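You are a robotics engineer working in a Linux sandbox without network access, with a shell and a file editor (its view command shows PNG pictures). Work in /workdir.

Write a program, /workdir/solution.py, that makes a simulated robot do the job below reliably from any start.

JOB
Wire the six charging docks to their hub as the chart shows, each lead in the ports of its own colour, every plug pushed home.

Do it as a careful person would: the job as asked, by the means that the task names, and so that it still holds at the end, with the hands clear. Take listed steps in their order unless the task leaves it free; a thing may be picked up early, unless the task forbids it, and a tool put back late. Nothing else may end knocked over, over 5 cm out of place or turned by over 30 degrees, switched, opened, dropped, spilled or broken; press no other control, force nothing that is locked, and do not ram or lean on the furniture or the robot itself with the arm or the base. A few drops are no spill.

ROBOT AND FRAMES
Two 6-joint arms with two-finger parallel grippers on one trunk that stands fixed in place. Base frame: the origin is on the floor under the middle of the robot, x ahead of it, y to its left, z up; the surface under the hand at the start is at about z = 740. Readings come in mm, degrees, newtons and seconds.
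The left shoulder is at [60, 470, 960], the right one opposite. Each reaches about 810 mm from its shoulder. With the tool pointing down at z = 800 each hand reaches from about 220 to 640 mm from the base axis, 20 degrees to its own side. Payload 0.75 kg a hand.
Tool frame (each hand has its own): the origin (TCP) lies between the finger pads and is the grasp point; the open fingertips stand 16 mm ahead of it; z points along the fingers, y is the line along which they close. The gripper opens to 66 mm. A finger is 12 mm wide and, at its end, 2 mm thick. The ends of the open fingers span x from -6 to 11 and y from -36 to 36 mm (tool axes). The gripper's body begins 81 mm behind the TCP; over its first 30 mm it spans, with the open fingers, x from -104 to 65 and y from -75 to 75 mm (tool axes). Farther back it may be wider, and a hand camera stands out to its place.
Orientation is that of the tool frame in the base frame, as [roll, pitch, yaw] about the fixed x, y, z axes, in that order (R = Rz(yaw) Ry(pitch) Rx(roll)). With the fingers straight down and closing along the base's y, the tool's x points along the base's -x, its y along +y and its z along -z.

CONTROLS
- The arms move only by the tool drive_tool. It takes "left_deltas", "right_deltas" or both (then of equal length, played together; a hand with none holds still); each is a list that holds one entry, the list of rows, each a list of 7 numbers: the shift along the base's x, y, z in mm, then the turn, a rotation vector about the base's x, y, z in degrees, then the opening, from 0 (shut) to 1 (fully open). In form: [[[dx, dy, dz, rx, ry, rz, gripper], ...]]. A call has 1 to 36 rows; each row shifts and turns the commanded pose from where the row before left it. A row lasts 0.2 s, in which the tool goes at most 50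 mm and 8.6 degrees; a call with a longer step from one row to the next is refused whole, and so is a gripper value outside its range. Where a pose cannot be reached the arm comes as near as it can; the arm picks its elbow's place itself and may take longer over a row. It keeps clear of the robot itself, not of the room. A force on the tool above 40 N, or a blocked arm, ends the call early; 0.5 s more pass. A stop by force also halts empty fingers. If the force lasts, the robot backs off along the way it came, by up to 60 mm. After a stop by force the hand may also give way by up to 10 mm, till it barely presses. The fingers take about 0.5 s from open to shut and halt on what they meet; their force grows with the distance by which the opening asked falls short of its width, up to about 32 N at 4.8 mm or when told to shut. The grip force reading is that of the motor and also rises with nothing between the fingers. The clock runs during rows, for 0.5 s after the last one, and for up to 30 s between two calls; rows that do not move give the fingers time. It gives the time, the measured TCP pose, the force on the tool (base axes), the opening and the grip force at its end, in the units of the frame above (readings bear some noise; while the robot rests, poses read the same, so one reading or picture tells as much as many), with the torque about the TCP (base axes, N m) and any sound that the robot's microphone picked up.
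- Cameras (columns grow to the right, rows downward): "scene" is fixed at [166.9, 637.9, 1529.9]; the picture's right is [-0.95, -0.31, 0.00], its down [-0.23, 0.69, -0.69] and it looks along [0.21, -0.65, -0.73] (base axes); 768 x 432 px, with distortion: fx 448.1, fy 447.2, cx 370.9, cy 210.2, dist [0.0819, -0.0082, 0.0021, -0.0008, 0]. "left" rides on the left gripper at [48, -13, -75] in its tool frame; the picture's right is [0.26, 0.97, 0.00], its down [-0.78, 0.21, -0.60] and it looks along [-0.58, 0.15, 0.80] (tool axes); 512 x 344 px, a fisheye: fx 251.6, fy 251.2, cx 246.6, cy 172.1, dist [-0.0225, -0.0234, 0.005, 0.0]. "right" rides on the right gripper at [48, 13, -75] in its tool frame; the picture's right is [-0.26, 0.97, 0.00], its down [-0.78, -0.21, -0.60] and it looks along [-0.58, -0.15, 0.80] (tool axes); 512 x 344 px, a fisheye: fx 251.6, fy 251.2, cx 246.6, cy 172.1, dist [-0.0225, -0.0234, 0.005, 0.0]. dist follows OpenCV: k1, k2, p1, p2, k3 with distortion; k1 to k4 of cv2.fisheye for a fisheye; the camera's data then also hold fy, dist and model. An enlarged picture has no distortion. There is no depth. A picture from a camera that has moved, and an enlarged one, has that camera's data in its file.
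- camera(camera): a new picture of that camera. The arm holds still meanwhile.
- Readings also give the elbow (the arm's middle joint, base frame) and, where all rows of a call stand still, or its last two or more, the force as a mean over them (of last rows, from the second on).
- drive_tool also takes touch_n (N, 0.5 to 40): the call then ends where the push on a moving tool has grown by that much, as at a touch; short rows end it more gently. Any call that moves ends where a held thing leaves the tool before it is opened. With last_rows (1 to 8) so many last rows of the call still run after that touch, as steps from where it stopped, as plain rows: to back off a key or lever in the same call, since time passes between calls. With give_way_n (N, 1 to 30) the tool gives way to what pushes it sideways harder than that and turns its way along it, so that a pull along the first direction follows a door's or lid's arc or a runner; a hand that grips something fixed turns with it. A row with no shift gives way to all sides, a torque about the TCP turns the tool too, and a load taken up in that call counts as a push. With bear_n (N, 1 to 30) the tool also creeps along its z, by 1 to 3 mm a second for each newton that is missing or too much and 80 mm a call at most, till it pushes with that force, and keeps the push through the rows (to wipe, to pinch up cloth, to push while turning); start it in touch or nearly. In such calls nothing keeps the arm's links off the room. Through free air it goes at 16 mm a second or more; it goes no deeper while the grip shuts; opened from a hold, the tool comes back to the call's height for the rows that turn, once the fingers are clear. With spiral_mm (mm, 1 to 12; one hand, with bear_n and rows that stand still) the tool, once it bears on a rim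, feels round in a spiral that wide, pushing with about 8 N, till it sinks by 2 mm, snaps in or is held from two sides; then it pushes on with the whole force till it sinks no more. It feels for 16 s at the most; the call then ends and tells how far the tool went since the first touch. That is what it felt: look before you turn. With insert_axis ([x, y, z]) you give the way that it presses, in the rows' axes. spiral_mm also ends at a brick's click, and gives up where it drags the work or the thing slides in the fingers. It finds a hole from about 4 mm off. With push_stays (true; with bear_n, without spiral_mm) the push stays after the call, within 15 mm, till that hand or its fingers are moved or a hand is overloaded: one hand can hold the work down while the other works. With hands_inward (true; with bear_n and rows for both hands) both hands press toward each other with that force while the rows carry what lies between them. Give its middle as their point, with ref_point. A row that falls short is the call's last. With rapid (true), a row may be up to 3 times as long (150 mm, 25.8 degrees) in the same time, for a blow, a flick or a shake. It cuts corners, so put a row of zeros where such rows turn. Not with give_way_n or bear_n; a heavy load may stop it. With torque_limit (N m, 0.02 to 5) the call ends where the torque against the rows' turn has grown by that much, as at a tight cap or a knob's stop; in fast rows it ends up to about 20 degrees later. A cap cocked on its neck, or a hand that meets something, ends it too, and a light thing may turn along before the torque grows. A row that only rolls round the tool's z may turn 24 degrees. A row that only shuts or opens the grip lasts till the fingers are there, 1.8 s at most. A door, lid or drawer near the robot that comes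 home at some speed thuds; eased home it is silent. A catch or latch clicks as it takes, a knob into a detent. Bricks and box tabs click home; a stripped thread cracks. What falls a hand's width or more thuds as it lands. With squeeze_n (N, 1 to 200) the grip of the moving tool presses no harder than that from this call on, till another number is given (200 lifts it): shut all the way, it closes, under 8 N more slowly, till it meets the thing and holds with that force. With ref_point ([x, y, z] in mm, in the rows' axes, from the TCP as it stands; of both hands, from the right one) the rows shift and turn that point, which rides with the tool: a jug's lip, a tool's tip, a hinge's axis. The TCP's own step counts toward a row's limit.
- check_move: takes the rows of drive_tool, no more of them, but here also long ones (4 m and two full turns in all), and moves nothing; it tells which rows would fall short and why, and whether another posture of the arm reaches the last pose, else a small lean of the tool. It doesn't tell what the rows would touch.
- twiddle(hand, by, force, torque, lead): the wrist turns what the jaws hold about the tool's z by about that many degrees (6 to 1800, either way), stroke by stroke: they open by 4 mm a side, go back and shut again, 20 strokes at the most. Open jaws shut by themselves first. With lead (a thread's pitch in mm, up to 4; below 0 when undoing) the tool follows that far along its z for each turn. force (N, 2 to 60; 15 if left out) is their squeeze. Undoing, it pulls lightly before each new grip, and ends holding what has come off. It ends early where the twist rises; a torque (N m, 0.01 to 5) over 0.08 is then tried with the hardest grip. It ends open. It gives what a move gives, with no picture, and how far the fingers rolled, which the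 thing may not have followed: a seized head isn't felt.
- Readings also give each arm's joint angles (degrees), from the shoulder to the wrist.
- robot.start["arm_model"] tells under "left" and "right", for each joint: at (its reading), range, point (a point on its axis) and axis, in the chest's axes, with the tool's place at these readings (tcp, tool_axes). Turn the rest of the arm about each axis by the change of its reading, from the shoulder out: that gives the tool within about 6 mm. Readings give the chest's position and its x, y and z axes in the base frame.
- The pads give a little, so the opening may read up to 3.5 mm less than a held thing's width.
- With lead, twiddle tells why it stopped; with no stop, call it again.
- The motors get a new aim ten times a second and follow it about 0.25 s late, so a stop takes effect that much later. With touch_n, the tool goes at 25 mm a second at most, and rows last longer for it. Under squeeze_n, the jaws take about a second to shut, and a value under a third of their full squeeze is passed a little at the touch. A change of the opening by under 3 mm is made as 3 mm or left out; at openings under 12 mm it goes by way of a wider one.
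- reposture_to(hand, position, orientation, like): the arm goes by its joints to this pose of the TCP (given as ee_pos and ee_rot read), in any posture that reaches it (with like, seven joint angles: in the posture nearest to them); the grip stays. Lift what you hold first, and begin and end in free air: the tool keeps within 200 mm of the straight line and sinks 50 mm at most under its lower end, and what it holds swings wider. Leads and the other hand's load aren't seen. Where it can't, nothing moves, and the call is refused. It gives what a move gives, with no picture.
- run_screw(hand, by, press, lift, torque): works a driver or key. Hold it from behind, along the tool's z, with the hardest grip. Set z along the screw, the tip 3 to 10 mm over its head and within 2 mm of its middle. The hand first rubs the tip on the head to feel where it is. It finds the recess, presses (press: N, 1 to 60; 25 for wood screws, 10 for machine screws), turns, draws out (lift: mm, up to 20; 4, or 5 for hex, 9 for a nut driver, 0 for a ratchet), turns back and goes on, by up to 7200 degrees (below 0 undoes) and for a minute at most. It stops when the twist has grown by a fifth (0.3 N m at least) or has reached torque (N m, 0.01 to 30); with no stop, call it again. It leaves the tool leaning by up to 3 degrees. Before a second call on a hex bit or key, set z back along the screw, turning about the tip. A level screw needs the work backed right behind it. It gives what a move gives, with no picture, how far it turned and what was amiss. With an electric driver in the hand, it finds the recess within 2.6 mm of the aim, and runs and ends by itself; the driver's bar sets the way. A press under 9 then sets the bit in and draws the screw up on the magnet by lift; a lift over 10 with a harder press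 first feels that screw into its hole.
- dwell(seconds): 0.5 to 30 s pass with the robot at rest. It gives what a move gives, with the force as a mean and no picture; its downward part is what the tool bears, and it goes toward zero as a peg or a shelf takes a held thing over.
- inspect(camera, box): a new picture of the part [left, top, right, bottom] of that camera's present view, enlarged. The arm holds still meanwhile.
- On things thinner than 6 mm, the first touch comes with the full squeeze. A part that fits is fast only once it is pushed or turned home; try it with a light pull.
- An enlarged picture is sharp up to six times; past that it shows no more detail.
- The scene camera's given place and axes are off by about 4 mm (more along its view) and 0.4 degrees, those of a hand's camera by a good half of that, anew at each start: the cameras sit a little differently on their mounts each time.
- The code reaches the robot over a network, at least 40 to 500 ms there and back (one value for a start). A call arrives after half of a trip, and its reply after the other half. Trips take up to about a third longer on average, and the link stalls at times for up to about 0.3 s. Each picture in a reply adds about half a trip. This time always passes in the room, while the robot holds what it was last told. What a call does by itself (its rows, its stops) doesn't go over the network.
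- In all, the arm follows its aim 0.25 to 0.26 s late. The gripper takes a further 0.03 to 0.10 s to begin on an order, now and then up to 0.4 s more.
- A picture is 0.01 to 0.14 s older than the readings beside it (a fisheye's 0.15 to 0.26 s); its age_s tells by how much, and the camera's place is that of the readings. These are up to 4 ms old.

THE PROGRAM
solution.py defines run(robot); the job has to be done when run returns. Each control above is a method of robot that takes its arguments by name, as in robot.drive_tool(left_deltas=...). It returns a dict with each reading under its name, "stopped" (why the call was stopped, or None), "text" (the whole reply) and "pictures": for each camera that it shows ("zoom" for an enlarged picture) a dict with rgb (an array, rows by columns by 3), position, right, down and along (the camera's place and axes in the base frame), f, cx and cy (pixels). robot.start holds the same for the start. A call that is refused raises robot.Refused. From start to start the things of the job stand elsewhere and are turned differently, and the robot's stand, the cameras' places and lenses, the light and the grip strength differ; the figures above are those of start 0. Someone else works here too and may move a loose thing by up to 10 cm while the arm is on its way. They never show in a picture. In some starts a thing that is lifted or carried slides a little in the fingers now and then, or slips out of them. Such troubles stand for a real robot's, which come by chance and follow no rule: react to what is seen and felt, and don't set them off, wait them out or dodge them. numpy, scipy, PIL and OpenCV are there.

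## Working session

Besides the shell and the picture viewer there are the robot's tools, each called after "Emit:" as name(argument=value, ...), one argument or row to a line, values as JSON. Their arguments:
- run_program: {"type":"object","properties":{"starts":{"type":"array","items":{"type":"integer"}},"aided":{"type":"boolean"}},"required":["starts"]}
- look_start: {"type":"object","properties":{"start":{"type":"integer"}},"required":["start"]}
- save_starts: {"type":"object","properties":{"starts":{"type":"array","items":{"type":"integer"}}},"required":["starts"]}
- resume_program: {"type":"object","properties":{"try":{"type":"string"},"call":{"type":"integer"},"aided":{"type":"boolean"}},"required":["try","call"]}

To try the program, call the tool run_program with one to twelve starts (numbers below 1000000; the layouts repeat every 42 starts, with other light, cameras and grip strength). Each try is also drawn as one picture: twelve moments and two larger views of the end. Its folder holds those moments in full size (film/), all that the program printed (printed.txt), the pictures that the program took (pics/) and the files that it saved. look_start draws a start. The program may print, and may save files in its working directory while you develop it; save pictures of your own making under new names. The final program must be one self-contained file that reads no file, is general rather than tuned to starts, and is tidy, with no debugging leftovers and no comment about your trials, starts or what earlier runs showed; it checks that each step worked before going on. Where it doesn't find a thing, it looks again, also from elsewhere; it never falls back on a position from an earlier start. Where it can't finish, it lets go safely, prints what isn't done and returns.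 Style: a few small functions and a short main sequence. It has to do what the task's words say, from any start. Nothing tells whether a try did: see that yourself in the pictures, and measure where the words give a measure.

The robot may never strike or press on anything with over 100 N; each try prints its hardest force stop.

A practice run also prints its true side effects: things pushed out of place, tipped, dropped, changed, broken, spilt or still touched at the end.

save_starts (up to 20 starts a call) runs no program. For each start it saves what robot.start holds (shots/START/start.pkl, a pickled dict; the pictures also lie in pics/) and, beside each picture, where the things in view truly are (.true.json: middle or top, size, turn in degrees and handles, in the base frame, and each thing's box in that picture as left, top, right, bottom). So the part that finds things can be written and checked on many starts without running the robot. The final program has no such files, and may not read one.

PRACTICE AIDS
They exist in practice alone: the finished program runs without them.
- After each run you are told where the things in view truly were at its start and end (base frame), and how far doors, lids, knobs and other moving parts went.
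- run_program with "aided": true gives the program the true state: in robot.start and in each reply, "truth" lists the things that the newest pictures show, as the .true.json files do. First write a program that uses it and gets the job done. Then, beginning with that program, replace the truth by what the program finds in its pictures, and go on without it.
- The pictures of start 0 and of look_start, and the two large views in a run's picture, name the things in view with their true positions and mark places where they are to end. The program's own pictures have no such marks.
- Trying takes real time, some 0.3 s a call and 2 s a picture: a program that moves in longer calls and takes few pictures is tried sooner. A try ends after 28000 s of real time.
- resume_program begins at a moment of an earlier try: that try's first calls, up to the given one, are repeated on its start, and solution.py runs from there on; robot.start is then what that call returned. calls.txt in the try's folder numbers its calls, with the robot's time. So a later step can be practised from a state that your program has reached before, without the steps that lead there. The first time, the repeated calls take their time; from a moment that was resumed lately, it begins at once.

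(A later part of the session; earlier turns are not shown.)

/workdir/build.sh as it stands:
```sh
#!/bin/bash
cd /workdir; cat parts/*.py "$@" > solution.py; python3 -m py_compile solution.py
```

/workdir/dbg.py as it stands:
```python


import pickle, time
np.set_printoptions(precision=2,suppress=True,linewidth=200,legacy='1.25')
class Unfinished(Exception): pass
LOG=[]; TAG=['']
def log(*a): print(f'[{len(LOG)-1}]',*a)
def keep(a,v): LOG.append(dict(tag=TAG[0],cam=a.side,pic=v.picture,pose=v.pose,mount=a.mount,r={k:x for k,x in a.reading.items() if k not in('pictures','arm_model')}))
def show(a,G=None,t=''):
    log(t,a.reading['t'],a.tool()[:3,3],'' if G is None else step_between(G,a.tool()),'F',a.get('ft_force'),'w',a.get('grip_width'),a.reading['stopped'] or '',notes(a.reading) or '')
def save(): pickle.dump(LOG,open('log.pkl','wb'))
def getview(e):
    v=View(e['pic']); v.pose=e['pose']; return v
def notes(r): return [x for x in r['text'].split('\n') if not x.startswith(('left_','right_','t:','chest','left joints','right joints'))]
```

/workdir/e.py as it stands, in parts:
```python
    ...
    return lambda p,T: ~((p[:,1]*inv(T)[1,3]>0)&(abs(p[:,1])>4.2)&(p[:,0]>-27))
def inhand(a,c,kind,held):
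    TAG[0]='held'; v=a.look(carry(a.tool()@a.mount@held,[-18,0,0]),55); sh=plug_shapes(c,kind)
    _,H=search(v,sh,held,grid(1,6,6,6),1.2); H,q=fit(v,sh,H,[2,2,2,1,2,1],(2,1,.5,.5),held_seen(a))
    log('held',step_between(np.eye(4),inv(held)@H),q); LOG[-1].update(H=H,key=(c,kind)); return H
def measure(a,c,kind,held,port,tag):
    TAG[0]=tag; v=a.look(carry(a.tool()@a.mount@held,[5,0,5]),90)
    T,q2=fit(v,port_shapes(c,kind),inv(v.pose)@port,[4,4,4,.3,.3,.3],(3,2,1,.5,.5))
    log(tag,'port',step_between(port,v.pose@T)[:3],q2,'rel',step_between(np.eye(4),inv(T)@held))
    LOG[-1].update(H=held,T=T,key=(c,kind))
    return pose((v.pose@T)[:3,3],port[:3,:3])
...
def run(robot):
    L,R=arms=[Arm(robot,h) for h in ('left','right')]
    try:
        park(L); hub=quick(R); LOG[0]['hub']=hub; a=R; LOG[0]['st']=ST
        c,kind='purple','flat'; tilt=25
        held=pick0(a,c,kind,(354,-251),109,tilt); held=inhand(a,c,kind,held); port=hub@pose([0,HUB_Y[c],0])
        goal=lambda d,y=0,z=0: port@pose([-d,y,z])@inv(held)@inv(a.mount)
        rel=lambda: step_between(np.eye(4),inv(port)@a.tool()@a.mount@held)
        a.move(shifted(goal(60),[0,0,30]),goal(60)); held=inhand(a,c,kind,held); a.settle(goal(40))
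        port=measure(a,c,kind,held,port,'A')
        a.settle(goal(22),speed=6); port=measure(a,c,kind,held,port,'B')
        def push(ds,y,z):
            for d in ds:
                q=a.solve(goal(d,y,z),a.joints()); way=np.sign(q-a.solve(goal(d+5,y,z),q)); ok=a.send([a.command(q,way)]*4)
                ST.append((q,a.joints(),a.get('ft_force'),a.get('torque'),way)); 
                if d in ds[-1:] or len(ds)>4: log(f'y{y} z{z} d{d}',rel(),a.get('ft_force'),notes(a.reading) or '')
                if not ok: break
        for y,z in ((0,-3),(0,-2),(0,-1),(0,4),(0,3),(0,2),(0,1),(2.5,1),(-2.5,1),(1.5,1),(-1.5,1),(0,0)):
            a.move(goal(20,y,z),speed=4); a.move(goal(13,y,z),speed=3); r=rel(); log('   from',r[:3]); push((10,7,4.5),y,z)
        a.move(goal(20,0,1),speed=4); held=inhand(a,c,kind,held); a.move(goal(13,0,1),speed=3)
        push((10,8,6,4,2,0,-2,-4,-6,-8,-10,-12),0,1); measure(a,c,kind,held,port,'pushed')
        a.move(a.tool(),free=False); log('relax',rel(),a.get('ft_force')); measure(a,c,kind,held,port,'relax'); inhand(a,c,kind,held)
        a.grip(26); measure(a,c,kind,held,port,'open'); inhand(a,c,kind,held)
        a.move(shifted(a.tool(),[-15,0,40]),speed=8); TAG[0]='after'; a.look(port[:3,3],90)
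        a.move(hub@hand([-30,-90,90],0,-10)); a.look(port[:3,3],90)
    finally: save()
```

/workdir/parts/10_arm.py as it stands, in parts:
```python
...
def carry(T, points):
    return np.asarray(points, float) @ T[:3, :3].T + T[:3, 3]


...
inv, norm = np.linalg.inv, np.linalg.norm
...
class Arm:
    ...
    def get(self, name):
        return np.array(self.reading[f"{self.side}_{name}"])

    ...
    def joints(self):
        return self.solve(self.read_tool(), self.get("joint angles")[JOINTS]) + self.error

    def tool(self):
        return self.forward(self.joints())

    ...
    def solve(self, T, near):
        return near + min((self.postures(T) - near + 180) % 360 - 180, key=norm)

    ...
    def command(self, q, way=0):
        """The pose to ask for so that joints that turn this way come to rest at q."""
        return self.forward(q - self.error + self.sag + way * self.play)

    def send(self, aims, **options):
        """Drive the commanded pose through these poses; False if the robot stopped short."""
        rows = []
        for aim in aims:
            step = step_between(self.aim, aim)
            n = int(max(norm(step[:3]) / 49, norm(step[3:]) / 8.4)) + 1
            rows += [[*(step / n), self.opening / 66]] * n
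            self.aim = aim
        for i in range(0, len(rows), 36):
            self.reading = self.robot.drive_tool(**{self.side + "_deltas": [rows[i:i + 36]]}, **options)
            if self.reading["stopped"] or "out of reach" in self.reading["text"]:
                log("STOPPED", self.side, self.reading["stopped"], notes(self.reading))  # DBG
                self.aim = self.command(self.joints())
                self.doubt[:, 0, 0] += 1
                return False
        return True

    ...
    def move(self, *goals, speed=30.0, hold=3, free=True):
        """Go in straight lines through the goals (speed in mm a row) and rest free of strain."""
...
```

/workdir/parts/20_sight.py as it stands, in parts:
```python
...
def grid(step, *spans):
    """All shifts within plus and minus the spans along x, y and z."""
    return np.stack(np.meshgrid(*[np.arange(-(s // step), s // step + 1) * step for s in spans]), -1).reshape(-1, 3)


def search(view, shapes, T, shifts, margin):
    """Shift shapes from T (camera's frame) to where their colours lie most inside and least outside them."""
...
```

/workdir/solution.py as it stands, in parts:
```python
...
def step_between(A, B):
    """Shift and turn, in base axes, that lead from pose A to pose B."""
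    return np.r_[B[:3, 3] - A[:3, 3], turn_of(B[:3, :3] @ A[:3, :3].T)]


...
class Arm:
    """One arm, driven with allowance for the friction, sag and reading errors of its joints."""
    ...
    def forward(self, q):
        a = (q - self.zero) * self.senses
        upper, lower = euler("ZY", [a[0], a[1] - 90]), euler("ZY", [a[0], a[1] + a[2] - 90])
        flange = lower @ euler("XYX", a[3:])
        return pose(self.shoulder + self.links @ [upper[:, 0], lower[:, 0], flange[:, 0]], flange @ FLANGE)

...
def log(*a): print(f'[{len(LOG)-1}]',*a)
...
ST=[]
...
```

Emit:
run_program(
  starts=[0],
)

```text
start 0: the program ran to its end; ended at 193 s after 123 calls; force stops 0; side effects: none; picture: runs/014_start0/film.png
truly, at the start (base frame, mm): blue lead middle [448.0, 197.0, 744.0]; flat blue plug middle [431.0, 30.0, 746.0], turned 179.0 degrees; round blue plug middle [472.0, 364.0, 746.0], turned -9.0 degrees; yellow lead middle [314.0, 100.0, 742.0]; flat yellow plug middle [314.0, -70.0, 746.0], turned -180.0 degrees; round yellow plug middle [314.0, 269.0, 746.0], turned 0.0 degrees; red lead middle [468.0, 130.0, 744.0]; flat red plug middle [450.0, -40.0, 746.0], turned 175.0 degrees; round red plug middle [483.0, 298.0, 746.0], turned -6.0 degrees; green lead middle [470.0, -379.0, 742.0]; flat green plug middle [450.0, -212.0, 746.0], turned 12.0 degrees; round green plug middle [520.0, -544.0, 746.0], turned -168.0 degrees; purple lead middle [409.0, -411.0, 742.0]; flat purple plug middle [354.0, -251.0, 746.0], turned 19.0 degrees; round purple plug middle [465.0, -572.0, 746.0], turned -161.0 degrees; orange lead middle [450.0, -276.0, 743.0]
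truly, at the end (base frame, mm): blue lead middle [448.0, 197.0, 744.0]; flat blue plug middle [431.0, 30.0, 746.0], turned 179.0 degrees; yellow lead middle [314.0, 100.0, 742.0]; flat yellow plug middle [314.0, -70.0, 746.0], turned -180.0 degrees; round yellow plug middle [314.0, 269.0, 746.0], turned 0.0 degrees; red lead middle [468.0, 130.0, 744.0]; flat red plug middle [450.0, -40.0, 746.0], turned 175.0 degrees; round red plug middle [483.0, 298.0, 746.0], turned -6.0 degrees; green lead middle [470.0, -379.0, 742.0]; flat green plug middle [450.0, -212.0, 746.0], turned 12.0 degrees; round green plug middle [520.0, -544.0, 746.0], turned -168.0 degrees; purple lead middle [432.0, -306.0, 747.0]; flat purple plug middle [519.0, -179.0, 748.0], turned -64.0 degrees; round purple plug middle [430.0, -471.0, 746.0], turned -172.0 degrees; orange lead middle [451.0, -276.0, 743.0]; flat orange plug middle [417.0, -111.0, 746.0], turned 14.0 degrees
1 d4.5 [-9.06  1.65 -4.18 -0.09  0.3   0.14] [-13.1  -5.3   3.8] 
[12]    from [-13.31  -0.05   3.5 ]
[12] y0 z4 d4.5 [-7.65  1.33  1.48  0.01  0.5  -0.12] [-11.3  -6.1   2.7] 
[12]    from [-12.46  -0.89   3.57]
[12] y0 z3 d4.5 [-7.07  0.82  3.11  0.19  0.2  -0.24] [-10.5  -6.3   4.2] 
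[12]    from [-12.8    0.57   2.57]
[12] y0 z2 d4.5 [-7.16  1.03  1.53  0.19  0.1  -0.44] [-12.2  -6.3   4.4] 
[12]    from [-13.11   0.65   1.12]
[12] y0 z1 d4.5 [-7.02  0.99  0.06 -0.17  0.2  -0.1 ] [-11.6  -6.4   4.4] 
[12]    from [-13.3    2.63  -0.19]
[12] y2.5 z1 d4.5 [-8.99  3.85 -1.22 -0.08  0.4   0.04] [-13.1  -5.6   3.1] 
[12]    from [-12.99  -1.88   1.41]
[12] y-2.5 z1 d4.5 [-8.91 -1.52 -1.49 -0.18  0.4  -0.1 ] [-12.9  -4.1   4.7] 
[12]    from [-13.68   2.     0.94]
[12] y1.5 z1 d4.5 [-8.73  1.91  0.42  0.1   0.4  -0.18] [-12.4  -6.1   4. ] 
[12]    from [-13.51  -0.78   1.21]
[12] y-1.5 z1 d4.5 [-8.71 -0.56 -1.71 -0.18  0.4  -0.5 ] [-14.1  -6.8   5.3] 
[12]    from [-13.46   0.67  -0.46]
[12] y0 z0 d4.5 [-6.84  0.91 -0.88 -0.08  0.3  -0.06] [-10.8  -5.3   3.9] 
[13] held [ 3.59 -0.97 -3.86  0.08 -0.4   0.27] [0.34 0.22]
[13] y0 z1 d10 [-11.41  -1.21   0.98  -0.19   0.1    0.03] [-5.6 -3.8  2.1] 
[13] y0 z1 d8 [-9.42  0.01  0.29 -0.09  0.    0.07] [-5.8 -3.4  2.4] 
[13] y0 z1 d6 [-6.31  0.18  0.82  0.09 -0.1   0.15] [-5.6 -3.5  1.8] 
[13] y0 z1 d4 [-5.64  0.69  0.97  0.1   0.    0.15] [-7.8 -5.   2.5] 
[13] y0 z1 d2 [-5.44  1.19 -0.08  0.    0.31  0.21] [-11.   -5.    2.5] 
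[13] y0 z1 d0 [-5.44  1.9  -0.92 -0.09  0.61  0.28] [-15.4  -6.1   4.3] 
[13] y0 z1 d-2 [-5.39  1.92 -1.01 -0.18  0.81  0.14] [-16.7  -7.1   5.6] 
[13] y0 z1 d-4 [-5.25  1.94 -1.81 -0.27  1.01  0.01] [-21.4  -9.1   5.8] 
[13] y0 z1 d-6 [-4.86  2.13 -4.77 -0.36  1.31  0.07] [-22.9 -10.5   7. ] 
[13] y0 z1 d-8 [-4.33  2.15 -5.88 -0.55  1.51 -0.  ] [-23.3 -10.3   5.5] 
[13] y0 z1 d-10 [-3.57  1.94 -8.79 -0.74  1.91  0.13] [-24.3 -10.5   4.5] 
[13] y0 z1 d-12 [ -3.13   2.03 -10.18  -0.74   2.11   0.13] [-24.5 -10.7   4.3] 
[14] pushed port [ 0.31  0.85 -0.62] [0.31 0.33 0.07] rel [-3.47  1.31 -9.44 -0.66  2.07  0.1 ]
[14] relax [ -3.33   1.95 -10.19  -0.73   2.11  -0.07] [0.7 1.4 1.9]
[15] relax port [ 0.12  0.43 -0.34] [0.31 0.32 0.1 ] rel [-3.24  1.28 -9.74 -0.66  2.07 -0.1 ]
[16] held [-5.95  1.11  1.67  0.04  0.14 -0.46] [0.07 0.46]
[17] open port [-1.69  0.58  0.21] [1.   0.27 1.  ] rel [ -2.22   2.11 -10.47  -0.68   2.21   0.28]
[18] held [-5.74  0.27 -5.72  0.01  0.3   0.05] [0.01 0.24]
```

View /workdir/v/a.png

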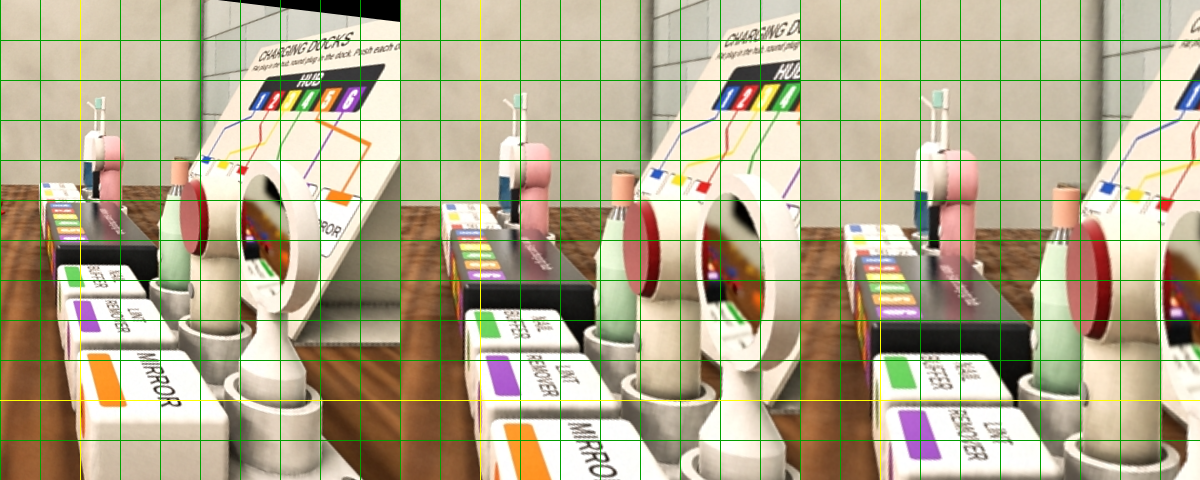

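```bash
cd /workdir
grep -v adjust runs/014_start0/printed.txt | cut -c1-200 | head -19; cat > m19.py <<'E'
from solution import *
class Rb: pass
r=Rb(); r.start=pickle.load(open('shots/0/start.pkl','rb')); a=Arm(r,'right')
L=pickle.load(open('runs/014_start0/log.pkl','rb')); ST=L[0]['st']
def jac(q): T=a.forward(q); return np.array([step_between(T,a.forward(q+d))/1e-3 for d in np.eye(6)*1e-3]).T
for q,m,F,Tq,way in ST[-12:]:
    J=jac(m); tau=J[:3].T@F/np.radians(1)/1000+J[3:].T@Tq
    print(q-m,tau,way)
print(m)
E
python3 m19.py
```

```text
[6] hover [0.86 0.29] [ 0.69  0.65  1.48  1.24 -1.84  0.36]
[7] hover [0.86 0.24] [ 0.55 -0.67 -0.32  1.52  0.24 -0.02]
[7] down 38.0 [ 355.75 -257.08  755.4 ] [-1.26 -1.3  -3.22 -0.54  0.35 -0.06] F [-1.6 -1.3 -0.4] w 31.0  
[7] shut 39.8 [ 356.56 -256.28  756.01] [-0.45 -0.5  -2.61 -0.29  0.25 -0.04] F [-0.2  0.2 -0.3] w 15.7  
[8] up 42.8 [ 358.36 -254.54  827.64] [ 1.36  1.24 69.02  0.28 -0.01 -0.19] F [ 0.9  0.8 -2.3] w 15.7  
[9] held [ 0.97  3.44  3.44 -0.18 -2.52  0.18] [0.79 0.24]
[10] held [-1.1   0.32  0.66 -0.12  0.72  0.56] [0.7  0.22]
[11] A port [ 0.06 -0.25  0.79] [0.71 0.   0.7 ] rel [-40.05   1.05  -0.47   0.33   0.11   0.09]
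[12] B port [ 1.7  -0.25 -0.74] [0.44 0.06 0.93] rel [-23.87  -0.01   0.93  -0.01   0.01  -0.05]
[12]    from [-13.02   0.1   -3.17]
[12] y0 z-3 d4.5 [-9.    1.9  -5.36  0.01  0.5  -0.02] [-12.3  -5.7   3. ] 
[12]    from [-12.82  -0.53  -0.69]
[12] y0 z-2 d4.5 [-8.8   2.34 -4.65  0.1   0.5   0.02] [-12.7  -5.7   3.8] 
[12]    from [-13.91   0.32   1.34]
[12] y0 z-1 d4.5 [-9.06  1.65 -4.18 -0.09  0.3   0.14] [-13.1  -5.3   3.8] 
[12]    from [-13.31  -0.05   3.5 ]
[12] y0 z4 d4.5 [-7.65  1.33  1.48  0.01  0.5  -0.12] [-11.3  -6.1   2.7] 
[12]    from [-12.46  -0.89   3.57]
[12] y0 z3 d4.5 [-7.07  0.82  3.11  0.19  0.2  -0.24] [-10.5  -6.3   4.2] 
[-0.02  0.2  -0.37  0.12 -0.04 -0.05] [-0.17  0.2   2.    0.1   1.27 -0.04] [-1.  1. -1.  1.  1. -1.]
[-0.12  0.07 -0.31  0.23  0.13 -0.26] [ 0.07 -0.11  1.74  0.15  1.08 -0.01] [-1.  1. -1.  1.  1. -1.]
[-0.01  0.07 -0.23  0.08  0.32 -0.  ] [-0.03  0.04  1.72  0.18  0.96  0.04] [-1.  1. -1.  1.  1. -1.]
[-0.12  0.19 -0.39 -0.    0.26 -0.06] [ 0.01  0.1   2.45  0.16  1.35 -0.06] [-1.  1. -1.  1.  1. -1.]
[-0.25  0.16 -0.45 -0.25  0.08  0.1 ] [ 0.89  0.61  3.43  0.49  1.75 -0.03] [-1.  1. -1.  1.  1. -1.]
[-0.4   0.16 -0.53 -0.49 -0.13  0.23] [ 1.63  0.37  4.4   0.7   2.35 -0.03] [-1.  1. -1.  1.  1. -1.]
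[-0.54  0.3  -0.74 -0.52 -0.33  0.01] [ 1.5  -0.05  4.59  0.74  2.6   0.01] [-1.  1. -1.  1.  1. -1.]
[-0.68  0.34 -0.94 -0.51 -0.47 -0.25] [1.88 0.73 6.33 1.   3.47 0.04] [-1.  1. -1.  1.  1. -1.]
[-0.75  0.1  -1.03 -0.64 -0.41 -0.19] [1.65 0.54 6.77 0.97 3.86 0.03] [-1.  1. -1.  1.  1. -1.]
[-0.88  0.04 -1.09 -0.58 -0.62 -0.38] [1.87 1.42 7.29 1.12 3.95 0.04] [-1.  1. -1.  1.  1. -1.]
[-0.88 -0.25 -1.03 -0.83 -0.76 -0.05] [1.99 2.19 7.93 1.22 4.18 0.07] [-1.  1. -1.  1.  1. -1.]
[-0.95 -0.27 -1.25 -0.94 -0.69 -0.07] [ 2.05  2.43  8.15  1.19  4.27 -0.01] [-1.  1. -1.  1.  1. -1.]
[ 36.11  43.14  83.39 -20.62  38.92  51.57]
```

```bash
cd /workdir
python3 - <<'E'
p='/workdir/parts/10_arm.py'; s=open(p).read()
s=s.replace("SPARE = ","FLEX = np.array([0.45, 0.15, 0.145, 0.95, 0.26, 1.0])   # degrees by which a joint gives per N m\nSPARE = ")
s=s.replace('''    def send(''','''    def strain(self, q, point, force):
        """How far the joints give at q when a point that rides with the tool pushes with this force."""
        local = carry(inv(self.forward(q)), point)
        return FLEX * np.degrees([(carry(self.forward(q + d), local) - point) @ force for d in np.eye(6) / 1000])

    def send(''')
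open(p,'w').write(s)
s=open('/workdir/e.py').read()
a=s.index("        def push(ds"); b=s.index("        a.move(a.tool(),free=False); log('relax'")
s=s[:a]+'''        def push(ds,y,z):
            for d,F in ds:
                q=a.solve(goal(d,y,z),a.joints()); way=np.sign(q-a.solve(goal(d+5,y,z),q)); dq=a.strain(q,port[:3,3],port[:3,0]*F); ok=a.send([a.command(q+dq,way)]*4)
                ST.append((q+dq,a.joints(),a.get('ft_force'),a.get('torque'),way)); 
                log(f'y{y} z{z} d{d} F{F}',rel(),a.get('ft_force'),notes(a.reading) or '')
                if not ok: break
        a.move(goal(13,1,1),speed=3); log('   from',rel()[:3])
        push(((10,0),(7,0),(6,4),(6,8),(6,12),(5,14),(4,16),(3,18),(2,20),(1,22),(0,24),(0,27)),1,1); measure(a,c,kind,held,port,'pushed')
'''+s[b:]
s=s.replace("_,H=search(v,sh,held,grid(1,6,6,6),1.2);","_,H=search(v,sh,held,grid(1,r,r,r),1.2);").replace("def inhand(a,c,kind,held):","def inhand(a,c,kind,held,r=0):").replace("held=inhand(a,c,kind,held); port=hub","held=inhand(a,c,kind,held,6); port=hub")
open('/workdir/e.py','w').write(s)
E
./build.sh dbg.py e.py
```

```text
(no output)
```

Emit:
run_program(
  starts=[0],
)

```text
start 0: the program ran to its end; ended at 85 s after 58 calls; force stops 0; side effects: none; picture: runs/015_start0/film.png
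truly, at the start (base frame, mm): blue lead middle [448.0, 197.0, 744.0]; flat blue plug middle [431.0, 30.0, 746.0], turned 179.0 degrees; round blue plug middle [472.0, 364.0, 746.0], turned -9.0 degrees; yellow lead middle [314.0, 100.0, 742.0]; flat yellow plug middle [314.0, -70.0, 746.0], turned -180.0 degrees; round yellow plug middle [314.0, 269.0, 746.0], turned 0.0 degrees; red lead middle [468.0, 130.0, 744.0]; flat red plug middle [450.0, -40.0, 746.0], turned 175.0 degrees; round red plug middle [483.0, 298.0, 746.0], turned -6.0 degrees; green lead middle [470.0, -379.0, 742.0]; flat green plug middle [450.0, -212.0, 746.0], turned 12.0 degrees; round green plug middle [520.0, -544.0, 746.0], turned -168.0 degrees; purple lead middle [409.0, -411.0, 742.0]; flat purple plug middle [354.0, -251.0, 746.0], turned 19.0 degrees; round purple plug middle [465.0, -572.0, 746.0], turned -161.0 degrees; orange lead middle [450.0, -276.0, 743.0]
truly, at the end (base frame, mm): blue lead middle [448.0, 197.0, 744.0]; flat blue plug middle [431.0, 30.0, 746.0], turned 179.0 degrees; yellow lead middle [314.0, 100.0, 742.0]; flat yellow plug middle [314.0, -70.0, 746.0], turned -180.0 degrees; round yellow plug middle [314.0, 269.0, 746.0], turned 0.0 degrees; red lead middle [468.0, 130.0, 744.0]; flat red plug middle [450.0, -40.0, 746.0], turned 175.0 degrees; round red plug middle [483.0, 298.0, 746.0], turned -6.0 degrees; green lead middle [470.0, -379.0, 742.0]; flat green plug middle [450.0, -212.0, 746.0], turned 12.0 degrees; round green plug middle [520.0, -544.0, 746.0], turned -168.0 degrees; purple lead middle [442.0, -306.0, 750.0]; flat purple plug middle [537.0, -190.0, 770.0], turned -90.0 degrees; round purple plug middle [440.0, -475.0, 746.0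], turned -169.0 degrees; orange lead middle [451.0, -276.0, 743.0]; flat orange plug middle [417.0, -111.0, 746.0], turned 14.0 degrees
-0.07   0.2    0.11] 0.8087550854791028
[4] adjust [550.43 -94.27  -0.37   0.01   1.28  -1.2    0.35   0.23   1.09   1.04   0.55   2.52  -0.08   0.2    0.11] 0.7558788425487548
[5] adjust [550.91 -94.05  -0.32   0.01   1.28  -1.2    0.31   0.18   1.08   0.99   0.36   2.81  -0.09   0.19   0.1 ] 0.7305300345498753
[6] hover [0.81 0.29] [ 0.21 -0.45  1.62  1.08 -1.56  0.36]
[7] hover [0.91 0.29] [ 0.22  0.03  0.13  1.26  0.49 -0.09]
[7] down 36.6 [ 355.68 -256.63  756.66] [-0.49 -0.45 -2.55 -0.39  0.38  0.05] F [-2.  -0.8  0.4] w 31.0  
[7] shut 38.4 [ 356.09 -256.53  756.86] [-0.08 -0.35 -2.34 -0.2   0.16  0.12] F [0.  0.5 0.9] w 15.7  
[8] up 41.4 [ 356.78 -254.71  828.33] [ 0.61  1.47 69.13  0.25  0.15  0.09] F [-1.9 -0.4 -2.5] w 15.7  
[9] held [-2.16  4.41  3.24  0.09  0.72  0.34] [0.62 0.17]
[10] held [ 0.03  0.1   0.09  0.16 -0.32  0.37] [0.66 0.2 ]
[11] A port [ 0.2  -0.26 -0.23] [0.5  0.   0.93] rel [-40.21   0.1    0.24  -0.03   0.15   0.05]
[12] B port [0.58 0.29 0.24] [0.44 0.   0.97] rel [-22.51   0.49  -0.18   0.19   0.12   0.19]
[12]    from [-13.06   0.21   1.04]
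[12] y1 z1 d10 F0 [-10.59   0.07   0.12   0.    -0.01  -0.16] [-5.7 -5.6  1. ] 
[12] y1 z1 d7 F0 [-8.33  1.14  0.05  0.    0.09 -0.26] [-8.4 -4.8  3.3] 
[12] y1 z1 d6 F4 [-6.82  0.71 -0.1  -0.09  0.49  0.  ] [-13.7  -6.1   4.8] 
[12] y1 z1 d6 F8 [-6.11  0.42  0.02 -0.18  0.39  0.06] [-11.7  -0.4   2.3] 
[12] y1 z1 d6 F12 [-5.16  0.11 -0.09 -0.17  0.09  0.06] [-14.7  -1.1   2. ] 
[12] y1 z1 d5 F14 [-4.79  0.04 -0.13 -0.17  0.19  0.16] [-19.1  -3.3   1.8] 
[12] y1 z1 d4 F16 [-2.49  0.43 -0.11 -0.08  0.09  0.1 ] [-18.2  -0.6  -0.5] 
[12] y1 z1 d3 F18 [-0.58  0.09 -0.22  0.1   0.1  -0.11] [-17.6   3.3   2.8] ['heard: snap']
[12] y1 z1 d2 F20 [-0.48  0.09 -0.32  0.1   0.1  -0.11] [-24.8  -0.5   4.4] 
[12] y1 z1 d1 F22 [-0.49  0.1  -0.33 -0.08  0.1   0.  ] [-30.   -1.5   3.3] 
[12] y1 z1 d0 F24 [-0.23  0.17 -0.3  -0.08  0.3  -0.09] [-32.7  -3.3   5. ] 
[12] y1 z1 d0 F27 [ 0.26  0.19  0.28 -0.26  0.29  0.02] [-35.9  -0.9   4.3] 
[13] pushed port [ 1.14  0.68 -1.32] [0.29 0.07 0.  ] rel [-0.98 -0.41  1.3  -0.18  0.26  0.09]
[13] relax [-0.08  0.3   0.71 -0.35  0.49  0.08] [-3.8 -2.3  0.7]
[14] relax port [ 0.69  0.3  -0.71] [0.27 0.08 0.  ] rel [-0.82 -0.07  1.2  -0.3   0.46  0.07]
[15] held [-0.06 -0.35  0.46 -0.02 -1.42 -0.5 ] [0.33 0.24]
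[16] open port [-0.82  0.   -0.02] [0.66 0.24 0.  ] rel [ 0.58  0.12  0.41 -0.26  0.38  0.07]
[17] held [ 0.28 -0.41  0.26 -0.13 -1.29 -0.53] [0.42 0.22]
```

```bash
cd /workdir
ls runs/015_start0/pics | head -12; df -h /workdir | tail -1; nproc; sed -n '/def command/,$p' parts/10_arm.py | head -120 >/dev/null; python3 - <<'E'
import pickle
L=pickle.load(open('/workdir/runs/015_start0/log.pkl','rb')); print(L[-1]['r'].keys()); print({k:v for k,v in L[-1]['pic'].items() if k!='rgb'})
E
```

```text
000_left.json
000_left.png
000_right.json
000_right.png
000_scene.json
000_scene.png
004_right.json
004_right.png
006_zoom.json
006_zoom.png
009_zoom.json
009_zoom.png
/dev/vda        252G  2.0G   80G   3% /
2
dict_keys(['stopped', 'text', 't', 'left_ee_pos', 'left_ee_rot', 'left_ft_force', 'left_torque', 'left_grip_width', 'left_grasp_force', 'left_joint angles', 'left_elbow', 'right_ee_pos', 'right_ee_rot', 'right_ft_force', 'right_torque', 'right_grip_width', 'right_grasp_force', 'right_joint angles', 'right_elbow', "right joints allow a turn about the tool's z of", 'chest position', 'chest axes'])
{'position': array([ 483.1, -173.2,  950.1]), 'right': array([ 0.2325,  0.9722, -0.0288]), 'down': array([ 0.8685, -0.1942,  0.4562]), 'along': array([ 0.4379, -0.1311, -0.8895]), 'f': 975.7, 'cx': 212.8, 'cy': 370.5, 'age_s': 0.231}
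```

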